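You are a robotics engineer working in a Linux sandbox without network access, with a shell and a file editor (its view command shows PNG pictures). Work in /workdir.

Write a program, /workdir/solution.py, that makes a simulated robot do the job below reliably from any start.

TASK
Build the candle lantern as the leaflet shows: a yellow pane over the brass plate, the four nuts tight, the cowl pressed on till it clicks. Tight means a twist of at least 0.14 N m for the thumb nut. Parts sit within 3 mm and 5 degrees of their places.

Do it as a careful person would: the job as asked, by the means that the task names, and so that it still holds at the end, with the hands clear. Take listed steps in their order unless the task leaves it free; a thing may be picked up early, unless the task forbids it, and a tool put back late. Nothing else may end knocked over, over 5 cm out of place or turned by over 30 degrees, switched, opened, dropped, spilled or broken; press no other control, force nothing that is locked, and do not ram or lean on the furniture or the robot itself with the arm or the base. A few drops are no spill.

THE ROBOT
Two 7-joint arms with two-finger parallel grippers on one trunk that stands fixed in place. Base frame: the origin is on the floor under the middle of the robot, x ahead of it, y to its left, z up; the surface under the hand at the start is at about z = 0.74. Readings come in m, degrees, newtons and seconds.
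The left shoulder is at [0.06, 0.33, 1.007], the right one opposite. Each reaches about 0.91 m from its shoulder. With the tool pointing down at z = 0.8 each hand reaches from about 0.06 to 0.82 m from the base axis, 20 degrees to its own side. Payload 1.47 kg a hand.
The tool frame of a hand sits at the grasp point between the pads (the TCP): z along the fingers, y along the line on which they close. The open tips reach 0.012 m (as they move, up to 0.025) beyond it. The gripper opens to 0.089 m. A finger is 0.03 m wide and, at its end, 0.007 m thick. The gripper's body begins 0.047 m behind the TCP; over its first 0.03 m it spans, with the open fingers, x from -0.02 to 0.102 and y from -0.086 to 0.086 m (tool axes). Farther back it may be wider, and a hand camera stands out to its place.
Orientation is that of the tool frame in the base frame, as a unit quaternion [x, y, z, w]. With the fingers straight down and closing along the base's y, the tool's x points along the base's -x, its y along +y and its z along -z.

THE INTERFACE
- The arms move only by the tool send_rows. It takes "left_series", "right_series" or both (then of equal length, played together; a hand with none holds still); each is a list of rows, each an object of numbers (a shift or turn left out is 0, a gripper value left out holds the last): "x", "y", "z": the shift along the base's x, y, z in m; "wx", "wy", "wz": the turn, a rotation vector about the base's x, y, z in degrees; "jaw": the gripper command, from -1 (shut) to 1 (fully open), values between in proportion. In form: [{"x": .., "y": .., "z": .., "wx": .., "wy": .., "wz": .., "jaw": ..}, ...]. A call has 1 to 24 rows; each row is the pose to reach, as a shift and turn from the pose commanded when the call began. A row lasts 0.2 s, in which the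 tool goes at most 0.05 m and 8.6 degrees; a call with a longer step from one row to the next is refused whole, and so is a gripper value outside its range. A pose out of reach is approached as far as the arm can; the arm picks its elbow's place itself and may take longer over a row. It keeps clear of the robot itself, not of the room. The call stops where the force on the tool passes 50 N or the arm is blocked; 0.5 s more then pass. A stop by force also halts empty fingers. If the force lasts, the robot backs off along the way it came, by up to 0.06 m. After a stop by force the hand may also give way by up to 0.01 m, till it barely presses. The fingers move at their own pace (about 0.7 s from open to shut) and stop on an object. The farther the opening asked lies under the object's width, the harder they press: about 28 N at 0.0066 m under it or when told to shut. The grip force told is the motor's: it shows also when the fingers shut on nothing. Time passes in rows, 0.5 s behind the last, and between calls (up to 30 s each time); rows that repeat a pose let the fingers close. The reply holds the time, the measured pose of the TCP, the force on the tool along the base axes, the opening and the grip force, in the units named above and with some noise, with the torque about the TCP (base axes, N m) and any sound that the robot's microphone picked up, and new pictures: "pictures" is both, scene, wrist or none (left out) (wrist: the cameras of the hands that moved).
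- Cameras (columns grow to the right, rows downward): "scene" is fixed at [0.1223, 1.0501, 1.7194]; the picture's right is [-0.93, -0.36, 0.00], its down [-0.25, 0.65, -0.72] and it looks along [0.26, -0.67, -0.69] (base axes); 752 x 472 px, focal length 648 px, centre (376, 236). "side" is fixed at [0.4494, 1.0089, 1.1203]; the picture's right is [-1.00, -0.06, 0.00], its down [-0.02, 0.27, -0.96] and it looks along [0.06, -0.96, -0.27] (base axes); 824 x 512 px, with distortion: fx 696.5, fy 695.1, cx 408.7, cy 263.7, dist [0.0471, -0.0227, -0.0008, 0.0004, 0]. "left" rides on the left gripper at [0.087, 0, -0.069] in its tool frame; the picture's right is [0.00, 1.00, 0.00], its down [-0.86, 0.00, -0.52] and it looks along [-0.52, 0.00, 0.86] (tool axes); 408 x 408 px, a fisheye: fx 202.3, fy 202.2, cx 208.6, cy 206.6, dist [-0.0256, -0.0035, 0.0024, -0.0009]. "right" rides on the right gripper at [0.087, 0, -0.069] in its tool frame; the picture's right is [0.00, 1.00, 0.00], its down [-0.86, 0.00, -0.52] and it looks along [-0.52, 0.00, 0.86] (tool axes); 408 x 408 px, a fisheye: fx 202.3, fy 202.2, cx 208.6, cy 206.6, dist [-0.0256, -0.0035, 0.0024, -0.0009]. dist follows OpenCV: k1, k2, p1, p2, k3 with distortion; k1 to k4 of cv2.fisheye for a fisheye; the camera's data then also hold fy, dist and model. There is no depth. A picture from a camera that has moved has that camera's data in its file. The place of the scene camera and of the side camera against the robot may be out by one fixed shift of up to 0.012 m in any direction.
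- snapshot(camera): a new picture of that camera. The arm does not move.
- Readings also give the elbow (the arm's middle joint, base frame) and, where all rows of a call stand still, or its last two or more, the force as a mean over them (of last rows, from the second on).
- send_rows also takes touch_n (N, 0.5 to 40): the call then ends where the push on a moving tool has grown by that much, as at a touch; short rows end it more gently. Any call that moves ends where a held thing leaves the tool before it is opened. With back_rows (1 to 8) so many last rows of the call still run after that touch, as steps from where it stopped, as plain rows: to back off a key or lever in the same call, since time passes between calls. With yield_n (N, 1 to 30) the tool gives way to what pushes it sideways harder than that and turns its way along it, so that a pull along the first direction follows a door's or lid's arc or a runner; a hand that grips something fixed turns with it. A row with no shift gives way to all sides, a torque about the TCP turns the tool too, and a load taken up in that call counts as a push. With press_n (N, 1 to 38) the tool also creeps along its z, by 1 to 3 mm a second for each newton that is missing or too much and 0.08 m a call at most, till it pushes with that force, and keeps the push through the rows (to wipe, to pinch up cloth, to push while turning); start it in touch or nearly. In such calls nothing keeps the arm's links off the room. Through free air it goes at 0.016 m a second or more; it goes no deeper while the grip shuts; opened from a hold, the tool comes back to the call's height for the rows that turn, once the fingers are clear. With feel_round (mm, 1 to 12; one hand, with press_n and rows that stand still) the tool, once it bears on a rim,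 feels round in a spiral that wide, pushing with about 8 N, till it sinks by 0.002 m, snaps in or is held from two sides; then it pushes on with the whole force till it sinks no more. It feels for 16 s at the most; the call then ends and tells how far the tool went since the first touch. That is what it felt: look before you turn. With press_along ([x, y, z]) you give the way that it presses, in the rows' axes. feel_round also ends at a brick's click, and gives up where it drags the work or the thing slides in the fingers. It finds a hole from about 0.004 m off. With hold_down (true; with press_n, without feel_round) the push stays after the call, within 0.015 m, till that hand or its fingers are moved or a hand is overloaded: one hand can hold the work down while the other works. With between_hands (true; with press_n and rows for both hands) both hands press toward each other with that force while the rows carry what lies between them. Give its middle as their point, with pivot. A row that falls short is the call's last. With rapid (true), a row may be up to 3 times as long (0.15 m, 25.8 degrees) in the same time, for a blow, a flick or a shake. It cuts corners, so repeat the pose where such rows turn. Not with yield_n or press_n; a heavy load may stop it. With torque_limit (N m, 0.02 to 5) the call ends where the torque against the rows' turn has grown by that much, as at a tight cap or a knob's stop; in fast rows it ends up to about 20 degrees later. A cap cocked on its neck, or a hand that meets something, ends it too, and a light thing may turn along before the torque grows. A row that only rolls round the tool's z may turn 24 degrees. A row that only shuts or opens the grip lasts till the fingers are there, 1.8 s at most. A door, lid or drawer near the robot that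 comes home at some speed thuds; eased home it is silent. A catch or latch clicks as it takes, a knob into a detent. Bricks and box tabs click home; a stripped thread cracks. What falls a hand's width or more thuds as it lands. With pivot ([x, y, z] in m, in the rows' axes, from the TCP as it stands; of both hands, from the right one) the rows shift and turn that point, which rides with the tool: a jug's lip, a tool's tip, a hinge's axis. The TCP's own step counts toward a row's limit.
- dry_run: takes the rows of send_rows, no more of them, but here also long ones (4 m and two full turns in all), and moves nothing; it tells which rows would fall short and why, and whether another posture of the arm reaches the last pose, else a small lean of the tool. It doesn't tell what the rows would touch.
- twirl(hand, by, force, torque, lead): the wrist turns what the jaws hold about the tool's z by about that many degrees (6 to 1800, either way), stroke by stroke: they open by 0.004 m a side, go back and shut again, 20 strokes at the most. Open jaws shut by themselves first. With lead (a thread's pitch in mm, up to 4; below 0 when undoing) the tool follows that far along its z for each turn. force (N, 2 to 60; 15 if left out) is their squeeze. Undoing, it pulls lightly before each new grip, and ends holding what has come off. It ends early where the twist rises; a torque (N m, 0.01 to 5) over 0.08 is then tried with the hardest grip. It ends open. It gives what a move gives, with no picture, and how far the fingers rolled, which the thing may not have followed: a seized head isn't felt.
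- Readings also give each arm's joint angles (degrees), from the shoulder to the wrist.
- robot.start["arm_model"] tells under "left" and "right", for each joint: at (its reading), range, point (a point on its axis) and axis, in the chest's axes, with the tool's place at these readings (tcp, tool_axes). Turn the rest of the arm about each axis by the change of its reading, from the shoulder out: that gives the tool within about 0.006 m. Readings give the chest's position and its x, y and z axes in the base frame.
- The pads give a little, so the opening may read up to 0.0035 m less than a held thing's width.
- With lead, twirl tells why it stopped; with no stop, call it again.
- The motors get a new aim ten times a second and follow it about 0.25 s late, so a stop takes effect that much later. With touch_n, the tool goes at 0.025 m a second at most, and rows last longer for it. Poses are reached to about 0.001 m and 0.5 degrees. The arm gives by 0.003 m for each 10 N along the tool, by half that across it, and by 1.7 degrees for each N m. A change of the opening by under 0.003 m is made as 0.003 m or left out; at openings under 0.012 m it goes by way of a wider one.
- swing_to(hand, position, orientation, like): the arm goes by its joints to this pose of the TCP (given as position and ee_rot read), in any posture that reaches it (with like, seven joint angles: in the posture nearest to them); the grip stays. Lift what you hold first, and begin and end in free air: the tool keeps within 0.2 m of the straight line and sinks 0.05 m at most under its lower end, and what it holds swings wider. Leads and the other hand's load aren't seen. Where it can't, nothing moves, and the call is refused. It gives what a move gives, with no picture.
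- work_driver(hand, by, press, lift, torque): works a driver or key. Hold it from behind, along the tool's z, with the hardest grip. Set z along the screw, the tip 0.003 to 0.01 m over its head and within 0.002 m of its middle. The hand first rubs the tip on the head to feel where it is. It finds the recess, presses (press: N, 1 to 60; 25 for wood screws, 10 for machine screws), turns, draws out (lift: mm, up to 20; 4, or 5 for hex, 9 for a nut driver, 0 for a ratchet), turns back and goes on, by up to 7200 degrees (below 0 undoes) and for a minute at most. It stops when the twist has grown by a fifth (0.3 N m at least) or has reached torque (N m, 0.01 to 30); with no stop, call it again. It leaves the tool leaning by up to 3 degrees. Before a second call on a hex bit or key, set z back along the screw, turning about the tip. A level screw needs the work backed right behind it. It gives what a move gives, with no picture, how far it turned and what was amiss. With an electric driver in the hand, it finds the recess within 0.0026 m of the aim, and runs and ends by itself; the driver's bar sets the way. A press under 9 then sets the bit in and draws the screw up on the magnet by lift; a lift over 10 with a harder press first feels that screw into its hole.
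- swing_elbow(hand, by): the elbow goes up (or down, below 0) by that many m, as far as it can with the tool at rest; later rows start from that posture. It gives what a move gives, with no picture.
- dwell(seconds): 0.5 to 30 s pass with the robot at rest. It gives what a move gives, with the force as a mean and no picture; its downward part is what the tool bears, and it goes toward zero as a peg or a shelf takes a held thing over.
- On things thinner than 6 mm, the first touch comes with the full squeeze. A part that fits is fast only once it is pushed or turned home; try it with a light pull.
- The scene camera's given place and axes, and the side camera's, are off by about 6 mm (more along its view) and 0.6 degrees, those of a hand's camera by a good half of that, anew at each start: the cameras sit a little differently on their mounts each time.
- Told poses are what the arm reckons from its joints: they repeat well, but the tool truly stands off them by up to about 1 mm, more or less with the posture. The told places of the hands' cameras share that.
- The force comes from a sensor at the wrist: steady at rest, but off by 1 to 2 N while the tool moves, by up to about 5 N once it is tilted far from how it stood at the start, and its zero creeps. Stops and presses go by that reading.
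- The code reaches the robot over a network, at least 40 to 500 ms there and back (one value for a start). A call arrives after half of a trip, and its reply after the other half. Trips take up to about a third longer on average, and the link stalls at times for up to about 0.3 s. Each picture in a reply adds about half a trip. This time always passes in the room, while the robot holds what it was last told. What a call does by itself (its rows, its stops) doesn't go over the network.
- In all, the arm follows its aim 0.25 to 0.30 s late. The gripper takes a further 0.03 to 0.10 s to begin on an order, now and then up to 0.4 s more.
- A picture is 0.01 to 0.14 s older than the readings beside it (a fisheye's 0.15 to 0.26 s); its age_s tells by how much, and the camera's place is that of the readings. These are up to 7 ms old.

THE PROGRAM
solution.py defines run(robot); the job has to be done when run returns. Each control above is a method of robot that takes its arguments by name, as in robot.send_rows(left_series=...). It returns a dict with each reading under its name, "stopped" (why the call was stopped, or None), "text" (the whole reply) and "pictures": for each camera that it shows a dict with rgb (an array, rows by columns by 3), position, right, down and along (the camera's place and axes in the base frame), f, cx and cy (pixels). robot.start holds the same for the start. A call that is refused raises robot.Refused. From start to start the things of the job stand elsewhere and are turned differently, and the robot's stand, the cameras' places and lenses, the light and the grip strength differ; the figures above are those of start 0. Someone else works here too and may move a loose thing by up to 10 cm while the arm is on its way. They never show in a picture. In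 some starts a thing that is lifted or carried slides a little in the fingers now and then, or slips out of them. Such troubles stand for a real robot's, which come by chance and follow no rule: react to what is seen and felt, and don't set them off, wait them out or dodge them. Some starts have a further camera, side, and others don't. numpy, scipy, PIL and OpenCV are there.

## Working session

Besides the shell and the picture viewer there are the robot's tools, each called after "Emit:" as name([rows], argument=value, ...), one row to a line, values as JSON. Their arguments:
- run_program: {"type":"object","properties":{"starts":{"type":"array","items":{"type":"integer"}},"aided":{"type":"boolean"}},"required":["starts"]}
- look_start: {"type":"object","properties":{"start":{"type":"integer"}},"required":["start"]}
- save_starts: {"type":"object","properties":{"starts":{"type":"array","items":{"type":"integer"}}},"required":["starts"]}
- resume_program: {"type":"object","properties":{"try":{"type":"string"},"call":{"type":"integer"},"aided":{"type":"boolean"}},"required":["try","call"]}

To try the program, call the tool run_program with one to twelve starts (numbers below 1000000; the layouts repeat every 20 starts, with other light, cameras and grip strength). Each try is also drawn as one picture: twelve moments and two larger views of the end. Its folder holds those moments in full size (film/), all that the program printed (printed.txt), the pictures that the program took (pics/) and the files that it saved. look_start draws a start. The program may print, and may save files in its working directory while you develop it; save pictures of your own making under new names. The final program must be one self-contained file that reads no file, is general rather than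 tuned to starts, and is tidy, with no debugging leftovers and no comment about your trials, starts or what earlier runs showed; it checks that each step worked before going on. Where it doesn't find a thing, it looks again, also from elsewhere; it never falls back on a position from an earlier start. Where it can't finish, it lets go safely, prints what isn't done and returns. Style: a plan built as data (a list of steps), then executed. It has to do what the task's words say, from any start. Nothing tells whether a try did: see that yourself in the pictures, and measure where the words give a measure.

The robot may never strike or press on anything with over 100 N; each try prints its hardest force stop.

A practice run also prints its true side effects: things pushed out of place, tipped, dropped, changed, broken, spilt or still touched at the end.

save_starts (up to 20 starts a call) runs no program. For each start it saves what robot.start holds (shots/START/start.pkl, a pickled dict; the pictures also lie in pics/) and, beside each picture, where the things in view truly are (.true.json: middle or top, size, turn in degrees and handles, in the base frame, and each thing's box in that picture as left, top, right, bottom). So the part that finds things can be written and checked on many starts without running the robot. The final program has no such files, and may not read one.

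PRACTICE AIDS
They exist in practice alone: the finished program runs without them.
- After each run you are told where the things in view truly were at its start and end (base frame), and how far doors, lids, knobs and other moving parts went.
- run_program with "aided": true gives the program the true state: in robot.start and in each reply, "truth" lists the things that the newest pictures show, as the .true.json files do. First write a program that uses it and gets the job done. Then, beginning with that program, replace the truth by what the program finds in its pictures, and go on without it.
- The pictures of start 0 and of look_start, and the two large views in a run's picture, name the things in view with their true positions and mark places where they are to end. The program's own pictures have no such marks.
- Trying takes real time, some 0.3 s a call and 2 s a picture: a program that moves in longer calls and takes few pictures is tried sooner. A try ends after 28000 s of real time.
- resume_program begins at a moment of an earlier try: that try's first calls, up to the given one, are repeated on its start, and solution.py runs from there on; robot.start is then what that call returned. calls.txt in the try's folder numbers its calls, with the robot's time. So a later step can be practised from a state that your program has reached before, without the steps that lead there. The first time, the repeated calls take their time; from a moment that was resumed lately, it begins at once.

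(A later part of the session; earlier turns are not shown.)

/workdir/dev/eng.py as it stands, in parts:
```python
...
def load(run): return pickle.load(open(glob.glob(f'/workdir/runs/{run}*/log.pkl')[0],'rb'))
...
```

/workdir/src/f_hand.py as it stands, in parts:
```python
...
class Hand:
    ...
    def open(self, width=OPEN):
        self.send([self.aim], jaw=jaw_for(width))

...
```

```bash
cd /workdir && cat dev/lg.sh dev/sum.py; W=190 dev/lg.sh 017_start51 "nut |pressed|heard" | head -80
```

```text
#!/bin/bash
# lg.sh RUN PATTERN [from to]
awk -F: -v a=${3:-0} -v b=${4:-99999} '$1>=a && $1<=b' /workdir/runs/$1*/dbg.txt | grep -E "$2" | sed -E 's/\] \[[-0-9. ]{40,}\]$/]/; s/ +/ /g' | cut -c1-${W:-170}
"""sum.py RUN [from to]: short account of a run"""
import sys,glob,re
a,b=(int(sys.argv[2]),int(sys.argv[3])) if len(sys.argv)>2 else (0,99999)
for d in sorted(glob.glob(f'/workdir/runs/{sys.argv[1]}*/')):
    out=['\n=== '+d.split('/')[-2]]
    for l in open(d+'dbg.txt'):
        if ': ' not in l: continue
        n,t=l.rstrip().split(': ',1)
        if not n.isdigit() or not a<=int(n)<=b: continue
        t=re.sub(' +',' ',t)
        if t.startswith('lowered'): out.append(f" {float(t.split()[2]):.1f}")
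        elif t.startswith('STEP'): w=t.split(); out.append(f"\n{n} {' '.join(w[1:4])} {w[-2][0]} {float(w[-1]):.1f}:")
        elif t.startswith('held SLID'): out.append(f" <slid {t.split()[2]}>")
        elif re.match('TROUBLE|DROP|twirl|heard|RELAY|gone|LANTERN LOST|pressed|put down|NOTE',t): out.append(f" {{{n} {t[:150]}}}")
    print(''.join(out))
20: recognise nut 0.65 0.75 0.60 0.61
275: STEP nut - - left 2.898
277: sight [nut [ 343.37 -112.55 740.13] yaw -0.50 n [ 0.01 -0. ] sup 0.94/48] 0.91 [-0.19 -0.4 -0.07]
280: sight [nut [ 343.07 -112.51 740.07] yaw -0.50 n [ 0.01 -0. ] sup 0.96/120] 0.76 [-0.3 0.03 -0.05]
283: LIFT nut 566.7 [ 0.34 -0.11 0.77]
287: held 0 [-0.31 0.38 -0.3 ] [nut [-0.13 0.38 27.82] yaw 120.00 n [-0.02 0.01] sup 0.98/42]
290: held 0 [-0.28 0.37 -0.31] [nut [-0.11 0.37 27.82] yaw 120.00 n [-0.04 0.01] sup 0.91/43]
309: confirm [nut [637.77 256.05 858.07] yaw 52.09 n [-0.03 0.02] sup 0.91/66] 0.18 [ 0.1 0.14 -0.03 -0. 0. 0. ]
321: nut fast 283 622.6 [ 0.53 0.02 -0.74] [-3.2 0.7 8.2] [ 0.04 0.16 -0.01] 0.0216 
326: nut fast 566 633.6 [ 0.63 0.12 -1.14] [-0.2 0.9 5.5] [0.15 0.05 0. ] 0.0205 
331: nut fast 850 645.3 [ 0.23 -0.28 -0.54] [-1.5 0.5 5.4] [0.12 0.09 0. ] 0.0216 
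336: nut fast 1134 656.1 [ 0.33 -0.48 -0.94] [-1. 0.2 6.3] [0.04 0.07 0.01] 0.0216 
341: nut fast 1417 667 [ 0.73 -0.38 -0.74] [-3. -0.8 8.1] [0.02 0.11 0.01] 0.0205 
346: nut fast 1700 678.2 [ 0.23 -0.38 -0.94] [-1.7 0.1 8.3] [ 0.09 0.2 -0.01] 0.0216 
351: nut fast 1984 689.5 [ 0.63 -0.68 -1.34] [-1.1 0. 6.4] [ 0.03 0.09 -0.02] 0.0216 
356: nut fast 2039 698.2 [ 1.03 0.62 -0.54] [ 0.5 -0.2 -0.4] [ 0.04 0.07 -0.08] 0.0205 stopped in row 4 (left hand): the torque grew by the amount asked; the commanded
360: nut regrip 2039 702.2 [0.23 0.22 0.86] [0. 0.1 1.9] [ 0.07 0.14 -0.02] 0.022 
361: nut limit 2039 704.5 [0.43 0.12 0.86] [ 0.7 -0.7 0.9] [ 0.1 0.09 -0.07] 0.022 stopped in row 5 (left hand): the torque grew by the amount asked; the commanded
362: nut slow 2039 706.3 [1.23 0.22 0.76] [-2. -0.3 6.2] [0.1 0.15 0.06] 0.022 
363: nut slow 2039 708.1 [1.73 0.12 0.66] [-1.1 -0.6 6.8] [0.02 0.06 0.06] 0.022 
364: nut slow 2039 709.9 [2.03 0.32 0.56] [-0.5 -0.5 6.7] [0.05 0.11 0.04] 0.022 
365: nut slow 2039 712.1 [2.03 0.12 0.36] [-1.2 -0.3 6.8] [0.03 0.13 0.06] 0.022 
366: nut slow 2039 713.9 [2.13 0.12 0.06] [0.2 0.3 6.5] [0.09 0.15 0.04] 0.022 
367: nut slow 2039 715.7 [ 2.03 0.22 -0.34] [0. 0.5 6.8] [ 0.11 0.2 -0.03] 0.0216 
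368: nut open 2039 717.1 [ 2.03 0.32 -0.44] [ 0.5 -0.3 -0.2] [ 0.05 0.08 -0.01] 0.0317 
372: confirm [nut [640.02 255.51 852.68] yaw 50.68 n [0.43 0.06] sup 0.87/69] 0.83 [-1.2 1.06 0.2 -0. -0. -0.01]
372: NOTE nut True 2039 [ 1.69 1.22 -1.29]
372: STEP nut - - left 2.899
374: sight [nut [307.88 68.92 739.97] yaw -0.50 n [ 0.01 -0. ] sup 0.94/48] 0.54 [-0.1 -0.75 -0.07]
377: sight [nut [307.55 69.22 739.85] yaw -0.50 n [ 0.01 -0. ] sup 0.97/121] 0.76 [-0.33 0.3 -0.13]
380: LIFT nut 736.6 [0.31 0.07 0.77]
384: held -2 [-0.46 0.35 -0.51] [nut [-0.51 0.35 28.24] yaw 135.00 n [-0.01 0. ] sup 0.88/48]
387: held -2 [-0.41 0.33 -0.54] [nut [-0.46 0.33 28.21] yaw 135.00 n [-0.01 0. ] sup 0.88/48]
411: confirm [nut [533.6 179.33 858. ] yaw 20.60 n [ 0.01 -0.05] sup 0.90/68] 0.07 [-0.1 -0.01 -0.13 0. 0. -0.01]
423: nut fast 295 799 [-0.13 -0.1 -0.59] [-2.6 1.7 7.1] [0.05 0.2 0.02] 0.0205 
428: nut fast 590 809.6 [ 0.27 -0.4 -0.19] [-2.9 1.2 6.6] [0.03 0.26 0.02] 0.022 
433: nut fast 885 820.6 [ 0.77 -0.6 -0.99] [-1.4 0.6 7.9] [0.04 0.21 0.02] 0.0205 
438: nut fast 1181 832 [ 0.07 -0.5 -0.79] [-3.4 -0.2 7. ] [0.02 0.2 0. ] 0.0216 
443: nut fast 1476 842.8 [-0.23 -0.8 -1.39] [-3.8 0. 6.8] [0. 0.19 0. ] 0.0216 
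448: nut fast 1771 854.4 [-0.13 -0.9 -0.69] [-3.2 -0.4 7.1] [0.01 0.22 0.01] 0.0205 
453: nut fast 2066 865.2 [-0.33 -1. -1.19] [-4.6 0.4 8.4] [-0.03 0.23 0.02] 0.0216 
458: nut fast 2162 874.4 [ 1.27 -0.5 -1.09] [0.4 0.2 0. ] [-0.03 0.09 -0.07] 0.0205 stopped in row 6 (left hand): the torque grew by the amount asked; the commanded
462: nut regrip 2162 878.7 [ 0.57 -0.4 0.01] [ 1. -0.2 -0.4] [-0.04 0.12 -0.01] 0.0216 
463: nut limit 2162 881.4 [ 0.97 0. -1.09] [ 1.4 -0.8 -0.1] [ 0.03 0.08 -0.06] 0.0205 stopped in row 8 (left hand): the torque grew by the amount asked; the commanded
464: nut slow 2162 883.2 [ 1.07 0. -1.09] [-2.6 0.9 7.2] [-0.01 0.18 0.05] 0.0205 
465: nut slow 2162 885 [ 1.17 0. -1.09] [-2.6 1. 6.9] [0. 0.16 0.07] 0.0205 
466: nut slow 2162 886.8 [ 1.27 0. -1.09] [-2.5 0.7 7. ] [0.04 0.19 0.07] 0.0205 
467: nut slow 2162 888.7 [ 1.37 -0.1 -1.19] [-2.9 0.8 6.7] [-0.02 0.18 0.1 ] 0.0205 
468: nut slow 2162 890.5 [ 1.57 -0.4 -1.29] [-2.9 0.2 7.1] [0.08 0.17 0.14] 0.0205 
469: nut slow 2162 892.3 [ 1.77 -0.4 -1.29] [-2.6 0.5 6.9] [-0.04 0.16 0.14] 0.0209 
470: nut open 2162 893.8 [ 1.67 -0.3 -1.39] [ 0.6 0. -0.3] [ 0. 0.09 -0.01] 0.0317 
474: confirm [nut [534.18 178.79 853.07] yaw 21.08 n [ 0.04 -0.04] sup 0.89/71] 0.59 [-0.35 0.32 -0.14 -0. -0. 0. ]
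474: NOTE nut True 2162 [ 0.7 -0.1 0.36]
474: STEP nut - - left 3.563
476: sight [nut [ 342.15 -275. 740.12] yaw -0.50 n [ 0. -0.] sup 0.96/48] 0.88 [-0.18 -0.58 -0.07]
479: sight [nut [ 341.81 -274.56 740.15] yaw -0.50 n [0. 0.] sup 0.93/120] 0.73 [-0.34 0.44 0.03]
482: LIFT nut 912.9 [ 0.34 -0.27 0.77]
486: held -2 [-0.29 0.46 -0.4 ] [nut [-0.31 0.46 28.05] yaw 120.00 n [0.09 0.01] sup 0.98/44]
489: held -2 [-0.29 0.39 -0.4 ] [nut [-0.31 0.39 28.05] yaw 120.00 n [0.08 0.01] sup 0.67/46]
507: confirm [nut [548.84 269.4 858.11] yaw 50.97 n [-0.02 0.05] sup 0.87/67] 0.08 [ 0.01 0.36 0.05 0. -0. 0. ]
519: nut fast 296 971.5 [ 0.31 0.14 -0.42] [-2.8 0.9 6.6] [0.05 0.2 0.01] 0.0216 
524: nut fast 592 982.1 [-0.09 -0.06 -1.82] [-3.7 0.6 6.7] [0.06 0.17 0.01] 0.0205 
529: nut fast 888 993 [ 0.51 0.14 -1.92] [-2.5 0.1 5.6] [0.01 0.13 0.01] 0.0216 
534: nut fast 1184 1004 [ 0.31 0.14 -1.62] [-4. 0.8 8.1] [ 0.01 0.15 -0.01] 0.0216 
539: nut fast 1481 1015 [ 0.01 -0.06 -0.42] [-3.9 0.9 8.7] [0.1 0.24 0.01] 0.0205 
544: nut fast 1777 1027 [ 0.51 0.04 -0.62] [-3.5 0.5 6.7] [0.01 0.2 0.01] 0.0216 
549: nut fast 2072 1039 [ 0.31 -0.36 -1.52] [-4.2 1.4 8.7] [0.03 0.12 0. ] 0.0216 
554: nut fast 2158 1048 [ 1.01 0.44 -0.82] [ 0.5 0.2 -0.3] [ 0.06 0.07 -0.08] 0.0205 stopped in row 6 (left hand): the torque grew by the amount asked; the commanded
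558: nut regrip 2158 1052 [-0.09 -0.56 0.38] [ 0.8 -1.7 0.1] [ 0.01 0.04 -0.02] 0.0205 
559: nut limit 2158 1054 [0.21 0.34 0.28] [ 0.6 -0.9 0.1] [-0.03 0.07 -0.07] 0.0205 stopped in row 4 (left hand): the torque grew by the amount asked; the commanded
560: nut slow 2158 1056 [0.41 0.54 0.28] [-3. -0.5 6.9] [0.02 0.16 0.07] 0.0205 
561: nut slow 2158 1058 [0.51 0.64 0.18] [-2.9 -0.4 7. ] [0.03 0.16 0.07] 0.0205 
562: nut slow 2158 1060 [0.71 0.84 0.18] [-2.9 0. 7. ] [-0.03 0.16 0.1 ] 0.0205 
563: nut slow 2158 1061 [0.81 0.84 0.18] [-2.6 0.2 7. ] [-0.01 0.17 0.1 ] 0.0205 
564: nut slow 2158 1063 [0.81 0.84 0.18] [-2.3 1.1 6.7] [0.01 0.13 0.11] 0.0205 
565: nut slow 2158 1065 [1.01 0.84 0.08] [-2.6 0.8 6.4] [0.05 0.11 0.15] 0.0209 
566: nut open 2158 1066 [0.91 0.94 0.08] [ 0.3 -0.3 -0.7] [ 0.05 0.04 -0.02] 0.0317 
570: confirm [nut [550.05 270.56 853.19] yaw 50.19 n [ 0.05 -0.03] sup 0.71/70] 0.78 [-0.18 0.63 -0.08 -0. -0. -0. ]
570: NOTE nut True 2158 [ 0.46 0.9 -0.8 ]
570: STEP nut - - left 4.405
```

View /workdir/runs/017_start51/film.png

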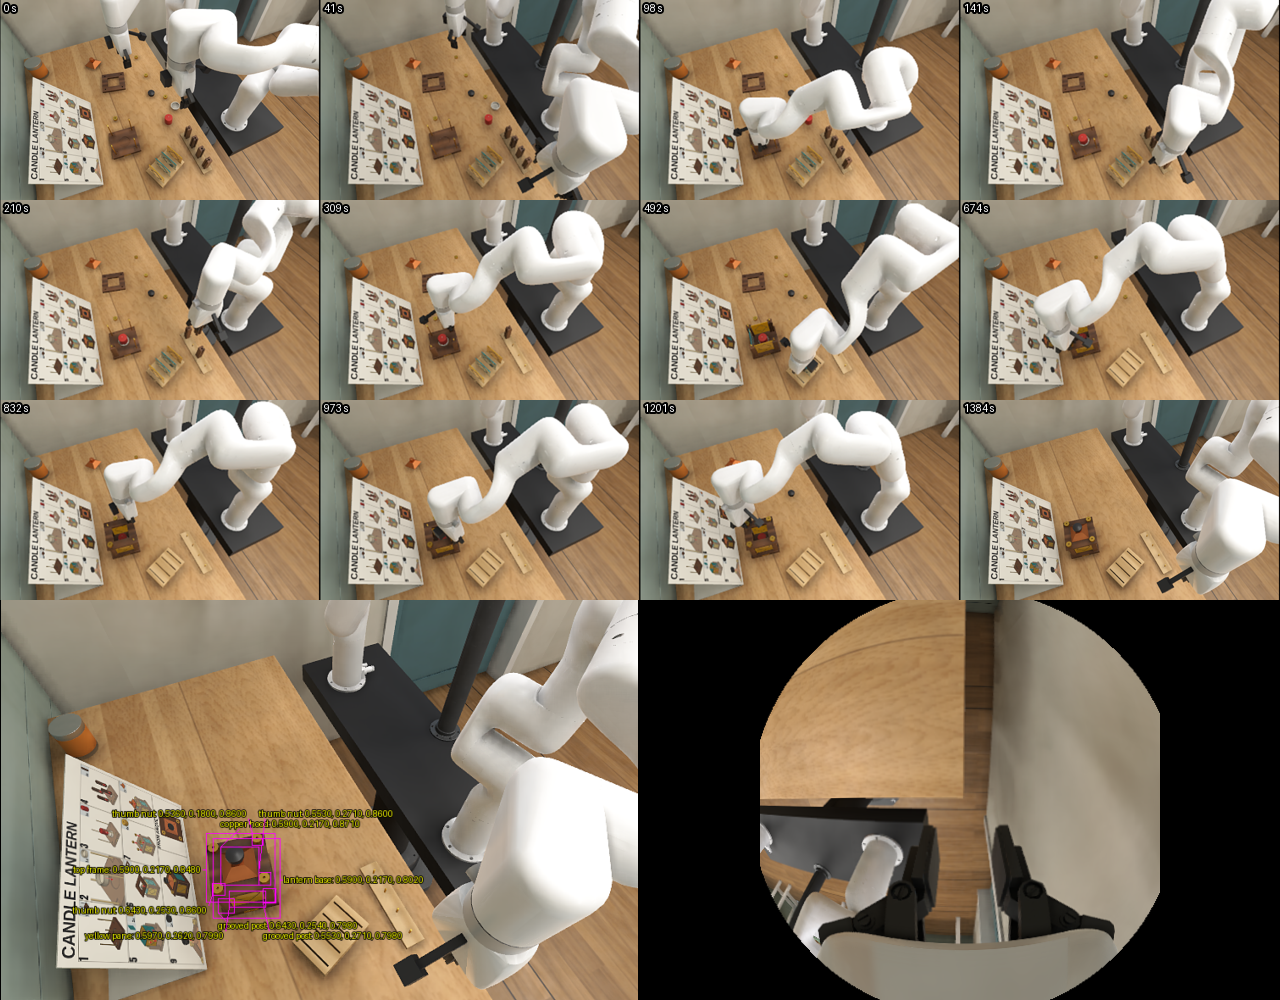

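```bash
cd /workdir && cat > dev/nuts.py <<'E'
import sys,glob,re
for d in sorted(glob.glob(f'/workdir/runs/{sys.argv[1]}*/')):
    out=[]
    for l in open(d+'dbg.txt'):
        m=re.match(r'(\d+): nut (\w+) (\d+) (\S+) \[(.*?)\] \[(.*?)\] \[(.*?)\] (\S+) ?(.*)',l)
        if m:
            n,tag,turned,t,p,f,tq,gap,st=m.groups(); tz=float(tq.split()[2]); fz=float(f.split()[2])
            if tag=='fast':
                if st.strip(): out.append(f"\n{d.split('/')[-2][4:]} {n} {turned}: F{tz:+.2f}")
            elif tag=='limit': out.append(f" L{(re.findall(r'row (\d+)',st) or ['-'])[0]}{tz:+.2f} |")
            elif tag=='slow': out.append(f" {tz:.2f}")
            else: out.append(f" {tag[0]}{tz:+.2f}")
        elif 'NOTE nut' in l: out.append('  '+re.sub(' +',' ',l.split('NOTE nut')[1].strip()))
    print(''.join(out),end='')
E
python dev/nuts.py 017; echo; for s in 44 46 47 48 49 51 52 53 54; do echo == $s; W=260 dev/lg.sh 017_start$s "pressed|heard"; done
```

```text
start44 410 2045: F-0.06 r-0.03 L11-0.16 | 0.05 0.05 0.07 0.07 0.10 0.11 o-0.01  True 2045 [ 1.24 1.37 -2.16]
start44 517 2084: F-0.08 r+0.01 L8-0.05 | 0.07 0.08 0.10 0.13 0.12 0.16 o-0.02  True 2084 [ 0.98 -0.08 -0.01]
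start44 633 2066: F-0.11 r-0.04 L5-0.14 | 0.12 0.14 0.16 0.19 0.16 0.15 o-0.02  True 2066 [ 0.77 0.59 -1.53]
start44 748 2054: F-0.12 r-0.04 L3-0.13 | 0.04 0.05 0.04 0.04 0.02 -0.01 o-0.02  True 2054 [ 0.43 -0.75 -0.13]
start46 448 2047: F+0.06 r+0.03 L2-0.08 | 0.12 0.16 0.16 0.17 0.19 0.20 o+0.02  True 2047 [ 0.52 1.23 -2.52]
start46 558 2061: F-0.01 r+0.05 L3+0.03 | 0.12 0.13 0.14 0.13 0.11 0.11 o+0.03  True 2061 [ 0.15 -0.6 0.16]
start46 698 2094: F-0.05 r+0.02 L3-0.02 | 0.11 0.12 0.16 0.17 0.13 0.12 o+0.01  True 2094 [ 0.97 -0.78 0.12]
start46 809 2041: F-0.09 r-0.02 L5-0.05 | 0.11 0.11 0.11 0.13 0.15 0.19 o+0.04  True 2041 [ 5.33 1.56 -4.63]
start47 379 2175: F+0.08 r+0.02 L3-0.05 | 0.09 0.09 0.08 0.05 0.03 -0.01 o+0.03  True 2175 [-0.39 -1.04 0.11]
start47 465 2050: F+0.05 r-0.01 L11-0.09 | 0.09 0.09 0.13 0.12 0.14 0.17 o+0.01  True 2050 [-1. -1.62 -1.16]
start47 563 2165: F-0.07 r-0.01 L9-0.07 | 0.09 0.10 0.11 0.11 0.17 0.15 o+0.02  True 2165 [-1.14 -0.62 -0.51]
start47 694 2000: F+0.13 r+0.07 L3+0.11 | 0.15 0.19 0.20 0.19 0.20 0.16 o+0.04  True 2000 [ 1.42 -0.39 -1.94]
start48 441 2037: F-0.06 r+0.03 L4+0.06 | 0.08 0.11 0.12 0.13 0.14 0.16 o+0.01  True 2037 [-2.14 4.66 -4.04]
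start48 543 2184: F+0.07 r-0.03 L4-0.09 | 0.11 0.11 0.13 0.15 0.16 0.16 o+0.00  True 2184 [-0.02 0.94 -0.65]
start48 649 2103: F-0.06 r-0.05 L4-0.03 | 0.06 0.07 0.12 0.11 0.11 0.15 o+0.01  True 2103 [-0.38 0.52 -1.5 ]
start48 734 2098: F-0.07 r-0.03 L8-0.10 | 0.07 0.10 0.10 0.13 0.12 0.16 o-0.01  True 2098 [ 1.5 -0.14 -0.56]
start49 389 2118: F-0.06 r+0.02 L12-0.06 | 0.08 0.10 0.13 0.14 0.17 0.13 o+0.02  True 2118 [ 1.68 1.25 -2.17]
start49 483 2183: F-0.05 r+0.03 L13-0.03 | 0.10 0.12 0.21 0.15 0.16 0.17 o+0.03  True 2183 [ 0.81 -0.49 0.07]
start49 620 2181: F+0.08 r+0.03 L2-0.02 | 0.11 0.11 0.11 0.09 0.09 0.05 o+0.02  True 2181 [ 0.21 -0.2 -0.1 ]
start49 707 2082: F+0.10 r+0.00 L6-0.04 | 0.12 0.16 0.15 0.17 0.17 0.19 o+0.02  True 2082 [ 2.4 0.51 -1.88]
start51 356 2039: F-0.08 r-0.02 L5-0.07 | 0.06 0.06 0.04 0.06 0.04 -0.03 o-0.01  True 2039 [ 1.69 1.22 -1.29]
start51 458 2162: F-0.07 r-0.01 L8-0.06 | 0.05 0.07 0.07 0.10 0.14 0.14 o-0.01  True 2162 [ 0.7 -0.1 0.36]
start51 554 2158: F-0.08 r-0.02 L4-0.07 | 0.07 0.07 0.10 0.10 0.11 0.15 o-0.02  True 2158 [ 0.46 0.9 -0.8 ]
start51 649 2056: F-0.10 r-0.04 L7-0.05 | 0.07 0.07 0.10 0.09 0.14 0.14 o-0.01  True 2056 [ 1.03 -0.47 -0.99]
start52 361 2030: F+0.08 r+0.00 L7-0.09 | 0.09 0.12 0.14 0.16 0.18 0.13 o+0.00  True 2030 [ 0.71 -0.25 -1.02]
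start52 451 2181: F-0.09 r+0.01 L3+0.04 | 0.08 0.11 0.09 0.12 0.13 0.11 o-0.03  True 2181 [ 0.03 -3.13 -2.79]
start52 538 2197: F+0.04 r-0.08 L5-0.11 | 0.07 0.10 0.12 0.17 0.13 0.12 o-0.02  True 2197 [-1.67 -0.22 -0.77]
start52 623 2157: F-0.10 r-0.02 L13-0.11 | 0.05 0.08 0.10 0.10 0.14 0.11 o-0.02  True 2157 [-0.72 0.04 -0.94]
start53 387 2123: F+0.01 r+0.00 L11-0.10 | 0.12 0.12 0.12 0.15 0.15 0.17 o-0.01  True 2123 [-0.08 -0.54 -0.81]
start53 477 2006: F-0.07 r-0.03 L--0.02 | -0.05 -0.05 0.04 0.06 0.07 0.07 o-0.02  False 2006 [-0.39 -1.48 -0.32]
start53 578 2187: F-0.08 r-0.01 L3-0.06 | 0.07 0.08 0.10 0.12 0.12 0.15 o+0.00  True 2187 [-0.69 -0.69 0.26]
start53 667 2059: F-0.07 r-0.01 L4-0.04 | 0.07 0.08 0.10 0.11 0.08 0.09 o-0.01  True 2059 [ 1.9 -0.42 -1.93]
start54 427 2030: F-0.03 r+0.03 L4-0.07 | 0.10 0.09 0.09 0.09 0.08 0.03 o+0.05  True 2030 [-0.52 -0.74 0.58]
start54 512 2048: F-0.05 r+0.01 L6+0.01 | 0.09 0.10 0.12 0.12 0.13 0.12 o+0.00  True 2048 [-0.2 -1.2 -0.87]
start54 596 2014: F-0.06 r+0.00 L10-0.13 | 0.08 0.10 0.11 0.14 0.16 0.16 o+0.00  True 2014 [-0.69 -0.8 -0.04]
start54 696 2091: F-0.01 r+0.07 L4+0.02 | 0.14 0.15 0.16 0.22 0.17 0.21 o+0.06  True 2091 [ 0.52 -0.38 -1.09]
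== 44
880: pressed False [616.1 87.8 925.9] [-1.1 0. 0.8] ["stopped in row 6 (left hand): the force on the tool changed by as much as was asked; the commanded pose now lies on the row's line, as far along as the tool got"]
890: heard snap
890: pressed True [617.1 87.4 936.2] [-8.1 1. 22.8] ['heard: snap']
== 46
867: pressed False [593.1 52.9 919.1] [-0.8 0.6 0.6] ["stopped in row 7 (right hand): the force on the tool changed by as much as was asked; the commanded pose now lies on the row's line, as far along as the tool got"]
878: heard snap
878: pressed True [595.6 50.9 936.1] [-6.4 4.8 20.7] ['heard: snap']
== 47
750: pressed False [531.7 119. 918.8] [-0.7 0.2 1.9] ["stopped in row 7 (right hand): the force on the tool changed by as much as was asked; the commanded pose now lies on the row's line, as far along as the tool got"]
761: heard snap
761: pressed True [532.4 117.4 936.4] [-8.2 3.3 23.5] ['heard: snap']
== 48
798: pressed False [457. 26. 924.9] [-0.1 0. 0.8] ["stopped in row 5 (left hand): the force on the tool changed by as much as was asked; the commanded pose now lies on the row's line, as far along as the tool got"]
808: heard snap
808: pressed True [457.3 23.1 936.3] [-8.8 3.9 29.7] ['heard: snap']
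== 49
510: heard thud
510: DROP nut stopped in row 12 (left hand): the held thing left the tool; the commanded pose is now the measured one 0 [0.46 0.13 0.93] ['heard: thud', 'stopped in row 12 (left hand): the held thing left the tool; the commanded pose is now the measured one']
783: pressed False [561.1 217.7 926. ] [-0.3 1.3 2.1] ["stopped in row 6 (left hand): the force on the tool changed by as much as was asked; the commanded pose now lies on the row's line, as far along as the tool got"]
793: heard snap
793: pressed True [562.4 216.8 936.3] [-8.1 3.3 24.7] ['heard: snap']
== 51
730: pressed False [589.7 216.6 925.3] [ 0.5 0.5 -1.3] ["stopped in row 6 (left hand): the force on the tool changed by as much as was asked; the commanded pose now lies on the row's line, as far along as the tool got"]
740: heard snap
740: pressed True [593.3 215.4 936.9] [-6.9 2.1 21.3] ['heard: snap']
== 52
683: pressed False [399.4 120.8 925.2] [ 1.6 -0.4 1.9] ["stopped in row 6 (right hand): the force on the tool changed by as much as was asked; the commanded pose now lies on the row's line, as far along as the tool got"]
693: pressed False [402.8 123.5 939.8] [ 1.1 -4.8 22.8] []
702: heard snap
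702: pressed True [400.9 122.3 935.8] [ 0. -4.7 18.7] ['heard: snap']
== 53
913: pressed False [489.6 67.8 925. ] [-0.7 0.3 -0.1] ["stopped in row 6 (right hand): the force on the tool changed by as much as was asked; the commanded pose now lies on the row's line, as far along as the tool got"]
923: heard snap
923: pressed True [492.4 68. 936.2] [-6.1 -3.9 20.8] ['heard: snap']
== 54
757: pressed False [556.3 -14.9 918.3] [0.1 0.4 1.1] ["stopped in row 6 (right hand): the force on the tool changed by as much as was asked; the commanded pose now lies on the row's line, as far along as the tool got"]
768: heard snap
768: pressed True [558.5 -16.3 937.1] [-8.1 3.2 24.6] ['heard: snap']
```

```bash
cd /workdir && cat > dev/t25.py <<'E'
import pickle,sys,glob,numpy as np
from scipy.spatial.transform import Rotation as R
d=glob.glob(f'/workdir/runs/{sys.argv[1]}*/')[0]
log=pickle.load(open(d+'log.pkl','rb'))
for i in range(int(sys.argv[2]),int(sys.argv[3])+1):
    k,kw,r=log[i]
    if k!='send_rows': print(i,k); continue
    h='left' if 'left_series' in kw else 'right'
    rows=kw[h+'_series']; M=R.from_quat(r[h+'_ee_rot']).as_matrix()
    yaw=np.degrees(np.arctan2(M[1,0],M[0,0]))
    print(i,len(rows),'wz %.1f'%rows[-1]['wz'],{a:b for a,b in kw.items() if 'series' not in a},'t',r['t'],'yaw %.1f'%yaw,'p',np.round(np.array(r[h+'_position'])*1000,1),'F',r[h+'_contact_force'],'T',r[h+'_wrist_torque'],r[h+'_finger_gap'],r[h+'_finger_force'],(r['stopped'] or '')[:18])
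if len(sys.argv)>4: print(log[int(sys.argv[4])][2]['text'])
E
python dev/t25.py 017_start44 409 422 415; python dev/t25.py 017_start44 747 760;  python dev/t25.py 017_start53 476 489
```

```text
409 2 wz 0.0 {} t 736.9 yaw 117.3 p [676.4  99.5 887.6] F [0.6, 0.4, 0.0] T [-0.05, -0.09, -0.03] 0.022 28.0 
410 14 wz 60.0 {'press_n': 7.0, 'torque_limit': 0.1} t 739.0 yaw 31.3 p [677.3  98.2 886.6] F [-0.7, 1.0, -0.2] T [-0.14, -0.1, -0.06] 0.0205 28.2 stopped in row 6 (
411 1 wz 0.0 {} t 740.0 yaw 31.3 p [677.3  98.2 886.7] F [-0.6, 0.1, -0.1] T [-0.02, -0.1, -0.02] 0.0317 0.1 
412 1 wz 9.6 {} t 740.9 yaw 40.9 p [677.5  98.6 886.7] F [-0.3, 0.2, -0.3] T [-0.04, -0.05, -0.02] 0.0317 0.1 
413 2 wz -0.1 {} t 741.9 yaw 40.9 p [676.   98.9 887.9] F [-0.5, 0.1, -0.5] T [-0.03, -0.08, -0.02] 0.0317 0.1 
414 2 wz 0.0 {} t 743.1 yaw 40.9 p [676.6  98.8 887.7] F [1.3, -0.6, 1.2] T [-0.04, -0.11, -0.03] 0.0211 27.7 
415 15 wz -30.0 {'press_n': 7.0, 'torque_limit': 0.16} t 746.6 yaw 22.5 p [676.5  99.  887.1] F [0.9, -0.2, 0.6] T [-0.05, -0.11, -0.16] 0.0205 27.9 stopped in row 11 
416 6 wz -3.0 {'press_n': 7.0} t 748.4 yaw 20.0 p [676.7  99.  887. ] F [-2.7, 1.3, 7.1] T [-0.02, 0.03, 0.05] 0.0205 27.6 
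417 6 wz -3.0 {'press_n': 7.0} t 750.2 yaw 17.3 p [677.   99.  886.9] F [-3.4, 0.9, 7.3] T [0.0, 0.03, 0.05] 0.0205 27.9 
418 6 wz -3.0 {'press_n': 7.0} t 752.0 yaw 14.3 p [677.2  98.9 886.9] F [-2.6, 0.4, 6.0] T [-0.04, 0.01, 0.07] 0.0205 27.9 
419 6 wz -3.0 {'press_n': 7.0} t 753.8 yaw 11.0 p [677.5  98.8 886.8] F [-2.7, 0.8, 6.9] T [-0.03, -0.03, 0.07] 0.0205 27.6 
420 6 wz -3.0 {'press_n': 7.0} t 755.6 yaw 8.1 p [677.4  98.8 886.8] F [-1.5, 0.5, 6.4] T [-0.05, -0.09, 0.1] 0.0205 28.1 
421 6 wz -3.0 {'press_n': 7.0} t 757.4 yaw 5.2 p [677.5  98.8 886.7] F [-1.6, 0.4, 7.9] T [-0.02, 0.0, 0.11] 0.0209 27.6 
422 1 wz 0.0 {} t 758.9 yaw 5.2 p [677.4  98.8 886.6] F [-0.4, 0.1, -0.1] T [-0.03, -0.08, -0.01] 0.0317 0.0 
t: 746.6
left_position: [0.6765, 0.099, 0.8871]
left_ee_rot: [0.981, 0.195, 0.002, 0.002]
left_contact_force: [0.9, -0.2, 0.6]
left_wrist_torque: [-0.05, -0.11, -0.16]
left_finger_gap: 0.0205
left_finger_force: 27.9
left_joint angles: [22.1, 41.8, -2.3, 70.3, 1.7, 67.6, 42.2]
left_elbow: [0.2779, 0.2442, 1.1899]
right_position: [0.36, -0.56, 1.0504]
right_ee_rot: [1.0, -0.001, 0.002, -0.001]
right_contact_force: [0.5, 0.1, 0.4]
right_wrist_torque: [0.01, 0.09, 0.01]
right_finger_gap: 0.0889
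right_finger_force: 0.0
right_joint angles: [-132.1, 53.2, 124.2, 119.5, -41.6, 95.4, 1.6]
right_elbow: [-0.0528, -0.52, 1.2059]
left joints allow a turn about the tool's z of: [240.0, -150.0]
chest position: [-0.0001, -0.0001, 1.0069]
chest axes: [[1.0, 0.0, 0.0], [0.0, 1.0, 0.0], [0.0, 0.0, 1.0]]
stopped in row 11 (left hand): the torque grew by the amount asked; the commanded pose is now the measured one
747 2 wz 0.0 {} t 1335.5 yaw 107.2 p [621.5  24.4 886.2] F [0.0, -0.3, 0.3] T [0.0, -0.18, -0.02] 0.022 27.6 
748 14 wz 60.0 {'press_n': 7.0, 'torque_limit': 0.1} t 1337.4 yaw 6.0 p [622.7  22.5 885.1] F [-1.1, -0.2, 0.3] T [-0.09, -0.14, -0.12] 0.0205 28.3 stopped in row 6 (
749 1 wz 0.0 {} t 1338.4 yaw 6.5 p [622.6  22.5 885.1] F [-1.1, 0.0, 0.1] T [-0.01, -0.17, -0.02] 0.0317 0.0 
750 2 wz 24.2 {} t 1339.4 yaw 30.6 p [622.9  22.9 885.2] F [-1.0, 0.1, 0.3] T [-0.03, -0.16, -0.02] 0.0317 0.0 
751 2 wz 0.3 {} t 1340.4 yaw 30.5 p [621.6  24.1 887.2] F [-0.9, 0.0, 0.3] T [-0.01, -0.14, -0.02] 0.0317 0.1 
752 2 wz 0.0 {} t 1341.6 yaw 30.9 p [621.7  23.8 887.5] F [-0.4, -0.9, 0.6] T [-0.07, -0.16, -0.04] 0.022 27.7 
753 15 wz -30.0 {'press_n': 7.0, 'torque_limit': 0.16} t 1342.6 yaw 29.5 p [621.3  23.7 887.4] F [-0.5, -0.8, 0.1] T [-0.01, -0.15, -0.13] 0.022 28.2 stopped in row 3 (
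754 6 wz -3.0 {'press_n': 7.0} t 1344.5 yaw 27.0 p [621.6  23.7 887.3] F [-3.8, 1.3, 7.2] T [0.01, -0.07, 0.04] 0.022 27.5 
755 6 wz -3.0 {'press_n': 7.0} t 1346.3 yaw 24.0 p [622.   23.8 887.1] F [-3.9, 1.1, 7.3] T [0.03, -0.05, 0.05] 0.022 28.0 
756 6 wz -3.0 {'press_n': 7.0} t 1348.1 yaw 20.9 p [622.   23.7 886.9] F [-1.0, -0.2, 6.3] T [0.01, -0.09, 0.04] 0.022 27.7 
757 6 wz -3.0 {'press_n': 7.0} t 1349.9 yaw 17.8 p [622.5  23.6 886.6] F [-1.4, -0.3, 6.3] T [0.0, -0.13, 0.04] 0.022 28.3 
758 6 wz -3.0 {'press_n': 7.0} t 1351.7 yaw 14.9 p [622.7  23.6 886.3] F [-2.0, 0.2, 6.7] T [-0.04, -0.11, 0.02] 0.0216 28.2 
759 6 wz -3.0 {'press_n': 7.0} t 1353.5 yaw 11.8 p [622.8  23.4 886.1] F [-1.9, 0.6, 6.9] T [-0.02, -0.11, -0.01] 0.0216 28.0 
760 1 wz 0.0 {} t 1354.9 yaw 11.8 p [622.7  23.6 885.9] F [-0.8, 0.0, 0.1] T [-0.01, -0.12, -0.02] 0.0317 0.1 
476 2 wz 0.0 {} t 897.1 yaw -172.3 p [498.6   6.7 886.5] F [-0.8, 0.4, -0.1] T [-0.06, -0.14, -0.02] 0.0203 28.1 
477 14 wz 60.0 {'press_n': 7.0, 'torque_limit': 0.1} t 898.6 yaw 128.0 p [499.1   7.5 886.2] F [-1.0, -0.1, 0.6] T [0.04, -0.17, -0.07] 0.0203 27.7 stopped in row 4 (
478 1 wz 0.0 {} t 899.6 yaw 128.0 p [499.1   7.5 886.2] F [-0.7, -0.1, 0.2] T [0.02, -0.11, -0.02] 0.0316 0.0 
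479 1 wz -19.3 {} t 900.5 yaw 108.6 p [499.4   6.9 886.1] F [-0.7, 0.3, -0.1] T [-0.05, -0.11, -0.01] 0.0316 0.0 
480 2 wz -0.2 {} t 901.6 yaw 109.0 p [497.6   7.5 886.9] F [-0.8, 0.2, 0.0] T [-0.02, -0.13, -0.02] 0.0316 0.2 
481 2 wz 0.0 {} t 902.8 yaw 108.3 p [497.9   7.4 887.1] F [0.5, 0.2, -0.1] T [-0.04, -0.1, -0.03] 0.0218 28.0 
482 15 wz -30.0 {'press_n': 7.0, 'torque_limit': 0.16} t 908.1 yaw 78.6 p [498.6   8.7 885.9] F [-1.4, -0.5, 6.7] T [-0.04, -0.07, -0.02] 0.0211 27.7 
483 6 wz -3.0 {'press_n': 7.0} t 909.9 yaw 75.6 p [498.7   8.6 885.6] F [-0.2, -0.1, 6.3] T [-0.04, -0.19, -0.05] 0.0207 28.0 
484 6 wz -3.0 {'press_n': 7.0} t 911.8 yaw 72.6 p [498.9   8.7 885.1] F [0.6, 0.1, 6.0] T [-0.08, -0.11, -0.05] 0.0207 28.1 
485 6 wz -3.0 {'press_n': 7.0} t 913.6 yaw 69.9 p [498.9   8.6 884.8] F [-0.3, -0.4, 6.6] T [-0.06, -0.2, 0.04] 0.0203 27.4 
486 6 wz -3.0 {'press_n': 7.0} t 915.5 yaw 66.8 p [499.1   8.6 884.7] F [0.0, -0.7, 8.2] T [-0.09, -0.09, 0.06] 0.0203 27.3 
487 6 wz -3.0 {'press_n': 7.0} t 917.3 yaw 63.8 p [499.    8.6 884.6] F [0.0, -0.8, 6.5] T [0.01, -0.19, 0.07] 0.0203 27.8 
488 6 wz -3.0 {'press_n': 7.0} t 919.2 yaw 60.9 p [498.8   8.4 884.6] F [-0.1, -0.8, 7.9] T [-0.08, -0.09, 0.07] 0.0203 27.7 
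489 1 wz 0.0 {} t 920.6 yaw 60.9 p [498.8   8.4 884.6] F [-0.7, 0.4, -0.3] T [-0.05, -0.1, -0.02] 0.0316 0.1 
```

```bash
cd /workdir && cat > dev/nuts.py <<'E'
import sys,glob,re,numpy as np
for d in sorted(glob.glob(f'/workdir/runs/{sys.argv[1]}*/')):
    rec=[]
    for l in open(d+'dbg.txt'):
        m=re.match(r'(\d+): nut (\w+) (\d+) (\S+) \[(.*?)\] \[(.*?)\] \[(.*?)\] (\S+) ?(.*)',l)
        if m:
            n,tag,turned,t,p,f,tq,gap,st=m.groups(); rec.append((tag,float(tq.split()[2]),float(gap)*1000,st.strip()))
        elif 'NOTE nut' in l:
            z=np.mean([r[1] for r in rec if r[0] in('open',)])
            print(d.split('/')[-2][9:],f'{z:+.2f}',' '.join(f"{r[0][0]}{(r[1]-z)*100:.0f}/{r[2]:.1f}" for r in rec if r[0]!='open' and (r[0]!='fast' or r[3])),l.split()[-1]); rec=[]
E
python dev/nuts.py 017; grep -h "shut" runs/017_*/dbg.txt | awk '{print $3}' | sort | uniq -c | awk '$2>0.019 && $2<0.023' | tr '\n' ' '; python - <<'E'
import pickle,glob,numpy as np
for d in sorted(glob.glob('/workdir/runs/017*/')):
    log=pickle.load(open(d+'log.pkl','rb'))
    f=[r[h+'_finger_force'] for k,kw,r in log if k=='send_rows' and isinstance(r,dict) for h in('left','right') if r[h+'_finger_force']>10]
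    print(d[-3:-1],np.median(f) if f else None,end='; ')
E
```

```text
44 -0.01 f-5/20.5 r-2/21.1 l-15/20.5 s6/20.5 s6/20.5 s8/20.5 s8/20.5 s11/20.5 s12/20.9 -2.16]
44 -0.02 f-6/20.5 r3/20.9 l-3/20.5 s9/20.5 s10/20.5 s12/20.5 s15/20.5 s14/20.9 s18/20.9 -0.01]
44 -0.02 f-9/20.5 r-2/20.9 l-12/20.5 s14/20.5 s16/20.9 s18/20.9 s21/20.9 s18/21.1 s17/21.1 -1.53]
44 -0.02 f-10/20.5 r-2/22.0 l-11/22.0 s6/22.0 s7/22.0 s6/22.0 s6/22.0 s4/21.6 s1/21.6 -0.13]
46 +0.02 f4/20.7 r1/20.4 l-10/20.4 s10/20.4 s14/20.4 s14/20.7 s15/20.7 s17/20.7 s18/20.7 -2.52]
46 +0.03 f-4/21.6 r2/22.1 l0/21.6 s9/21.6 s10/22.1 s11/22.1 s10/22.1 s8/22.1 s8/22.1 0.16]
46 +0.01 f-6/20.4 r1/21.6 l-3/21.6 s10/21.6 s11/21.6 s15/21.6 s16/21.6 s12/22.1 s11/22.1 0.12]
46 +0.04 f-13/20.4 r-6/20.7 l-9/20.4 s7/20.4 s7/20.4 s7/20.4 s9/20.4 s11/20.4 s15/20.7 -4.63]
47 +0.03 f5/20.9 r-1/22.0 l-8/22.0 s6/22.0 s6/22.0 s5/22.0 s2/21.6 s0/21.6 s-4/21.1 0.11]
47 +0.01 f4/21.1 r-2/22.0 l-10/20.5 s8/20.5 s8/20.5 s12/20.5 s11/20.5 s13/20.9 s16/20.9 -1.16]
47 +0.02 f-9/20.5 r-3/21.6 l-9/20.5 s7/20.5 s8/20.5 s9/20.5 s9/20.5 s15/20.9 s13/20.9 -0.51]
47 +0.04 f9/20.5 r3/20.9 l7/20.9 s11/20.9 s15/20.9 s16/20.9 s15/21.1 s16/21.1 s12/21.6 -1.94]
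48 +0.01 f-7/20.4 r2/20.9 l5/20.9 s7/20.9 s10/20.9 s11/20.9 s12/20.9 s13/20.9 s15/20.9 -4.04]
48 +0.00 f7/20.4 r-3/20.9 l-9/20.4 s11/20.4 s11/20.4 s13/20.4 s15/20.9 s16/20.9 s16/20.9 -0.65]
48 +0.01 f-7/20.4 r-6/20.9 l-4/20.4 s5/20.4 s6/20.4 s11/20.4 s10/20.4 s10/20.9 s14/20.9 ]
48 -0.01 f-6/20.4 r-2/21.6 l-9/20.4 s8/20.4 s11/20.4 s11/20.4 s14/20.4 s13/20.9 s17/20.9 -0.56]
49 +0.02 f-8/20.5 r0/22.0 l-8/20.5 s6/20.5 s8/20.5 s11/20.5 s12/20.5 s15/20.8 s11/20.8 -2.17]
49 +0.03 f-8/20.5 r0/21.7 l-6/20.5 s7/20.5 s9/20.5 s18/20.5 s12/20.5 s13/20.5 s14/20.8 0.07]
49 +0.02 f6/21.1 r1/21.7 l-4/21.7 s9/21.7 s9/22.0 s9/22.0 s7/22.0 s7/22.0 s3/21.7 ]
49 +0.02 f8/20.8 r-2/21.1 l-6/20.5 s10/20.5 s14/20.5 s13/20.8 s15/20.8 s15/20.8 s17/20.8 -1.88]
51 -0.01 f-7/20.5 r-1/22.0 l-6/22.0 s7/22.0 s7/22.0 s5/22.0 s7/22.0 s5/22.0 s-2/21.6 -1.29]
51 -0.01 f-6/20.5 r0/21.6 l-5/20.5 s6/20.5 s8/20.5 s8/20.5 s11/20.5 s15/20.5 s15/20.9 0.36]
51 -0.02 f-6/20.5 r0/20.5 l-5/20.5 s9/20.5 s9/20.5 s12/20.5 s12/20.5 s13/20.5 s17/20.9 ]
51 -0.01 f-9/20.5 r-3/21.2 l-4/20.5 s8/20.5 s8/20.5 s11/20.5 s10/20.5 s15/20.5 s15/20.9 -0.99]
52 +0.00 f8/20.3 r0/21.2 l-9/20.3 s9/20.3 s12/20.3 s14/20.9 s16/20.9 s18/20.9 s13/21.2 -1.02]
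52 -0.03 f-6/20.3 r4/20.9 l7/20.9 s11/20.9 s14/20.9 s12/20.9 s15/21.2 s16/21.2 s14/21.6 -2.79]
52 -0.02 f6/20.9 r-6/20.9 l-9/20.3 s9/20.3 s12/20.3 s14/20.9 s19/20.9 s15/20.9 s14/21.2 -0.77]
52 -0.02 f-8/20.3 r0/22.0 l-9/20.3 s7/20.3 s10/20.3 s12/20.3 s12/20.9 s16/20.9 s13/20.9 -0.94]
53 -0.01 f2/20.3 r1/21.8 l-9/20.3 s13/20.3 s13/20.3 s13/20.7 s16/20.7 s16/20.7 s18/20.7 -0.81]
53 -0.02 f-5/20.3 r-1/21.8 l0/21.1 s-3/20.7 s-3/20.7 s6/20.3 s8/20.3 s9/20.3 s9/20.3 -0.32]
53 +0.00 f-8/20.3 r-1/20.3 l-6/20.3 s7/20.3 s8/20.3 s10/20.3 s12/20.3 s12/20.3 s15/20.7 0.26]
53 -0.01 f-6/20.3 r0/21.5 l-3/21.5 s8/21.5 s9/21.5 s11/21.5 s12/21.5 s9/21.8 s10/21.8 -1.93]
54 +0.05 f-8/20.4 r-2/22.0 l-12/22.0 s5/22.0 s4/22.0 s4/22.0 s4/21.6 s3/21.6 s-2/21.2 0.58]
54 +0.00 f-5/20.4 r1/21.2 l1/21.2 s9/21.2 s10/21.2 s12/21.2 s12/21.2 s13/21.2 s12/21.2 -0.87]
54 +0.00 f-6/20.4 r0/21.6 l-13/20.4 s8/20.4 s10/20.4 s11/20.4 s14/20.4 s16/20.4 s16/20.4 -0.04]
54 +0.06 f-7/20.4 r1/20.4 l-4/20.4 s8/20.4 s9/20.4 s10/20.4 s16/20.4 s11/20.4 s15/20.8 -1.09]
     12 0.0199      25 0.02       4 0.0201       4 0.0202      17 0.0203      33 0.0204      35 0.0205       1 0.0207       1 0.0208       9 0.0209      16 0.0211       7 0.0212       3 0.0213      21 0.0215     127 0.0216      22 0.0217       7 0.0218      57 0.022      13 0.0221 44 27.8; 45 None; 46 27.8; 47 27.8; 48 27.8; 49 27.8; 50 25.0; 51 27.8; 52 24.7; 53 27.8; 54 27.8; 61 26.55; 
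```

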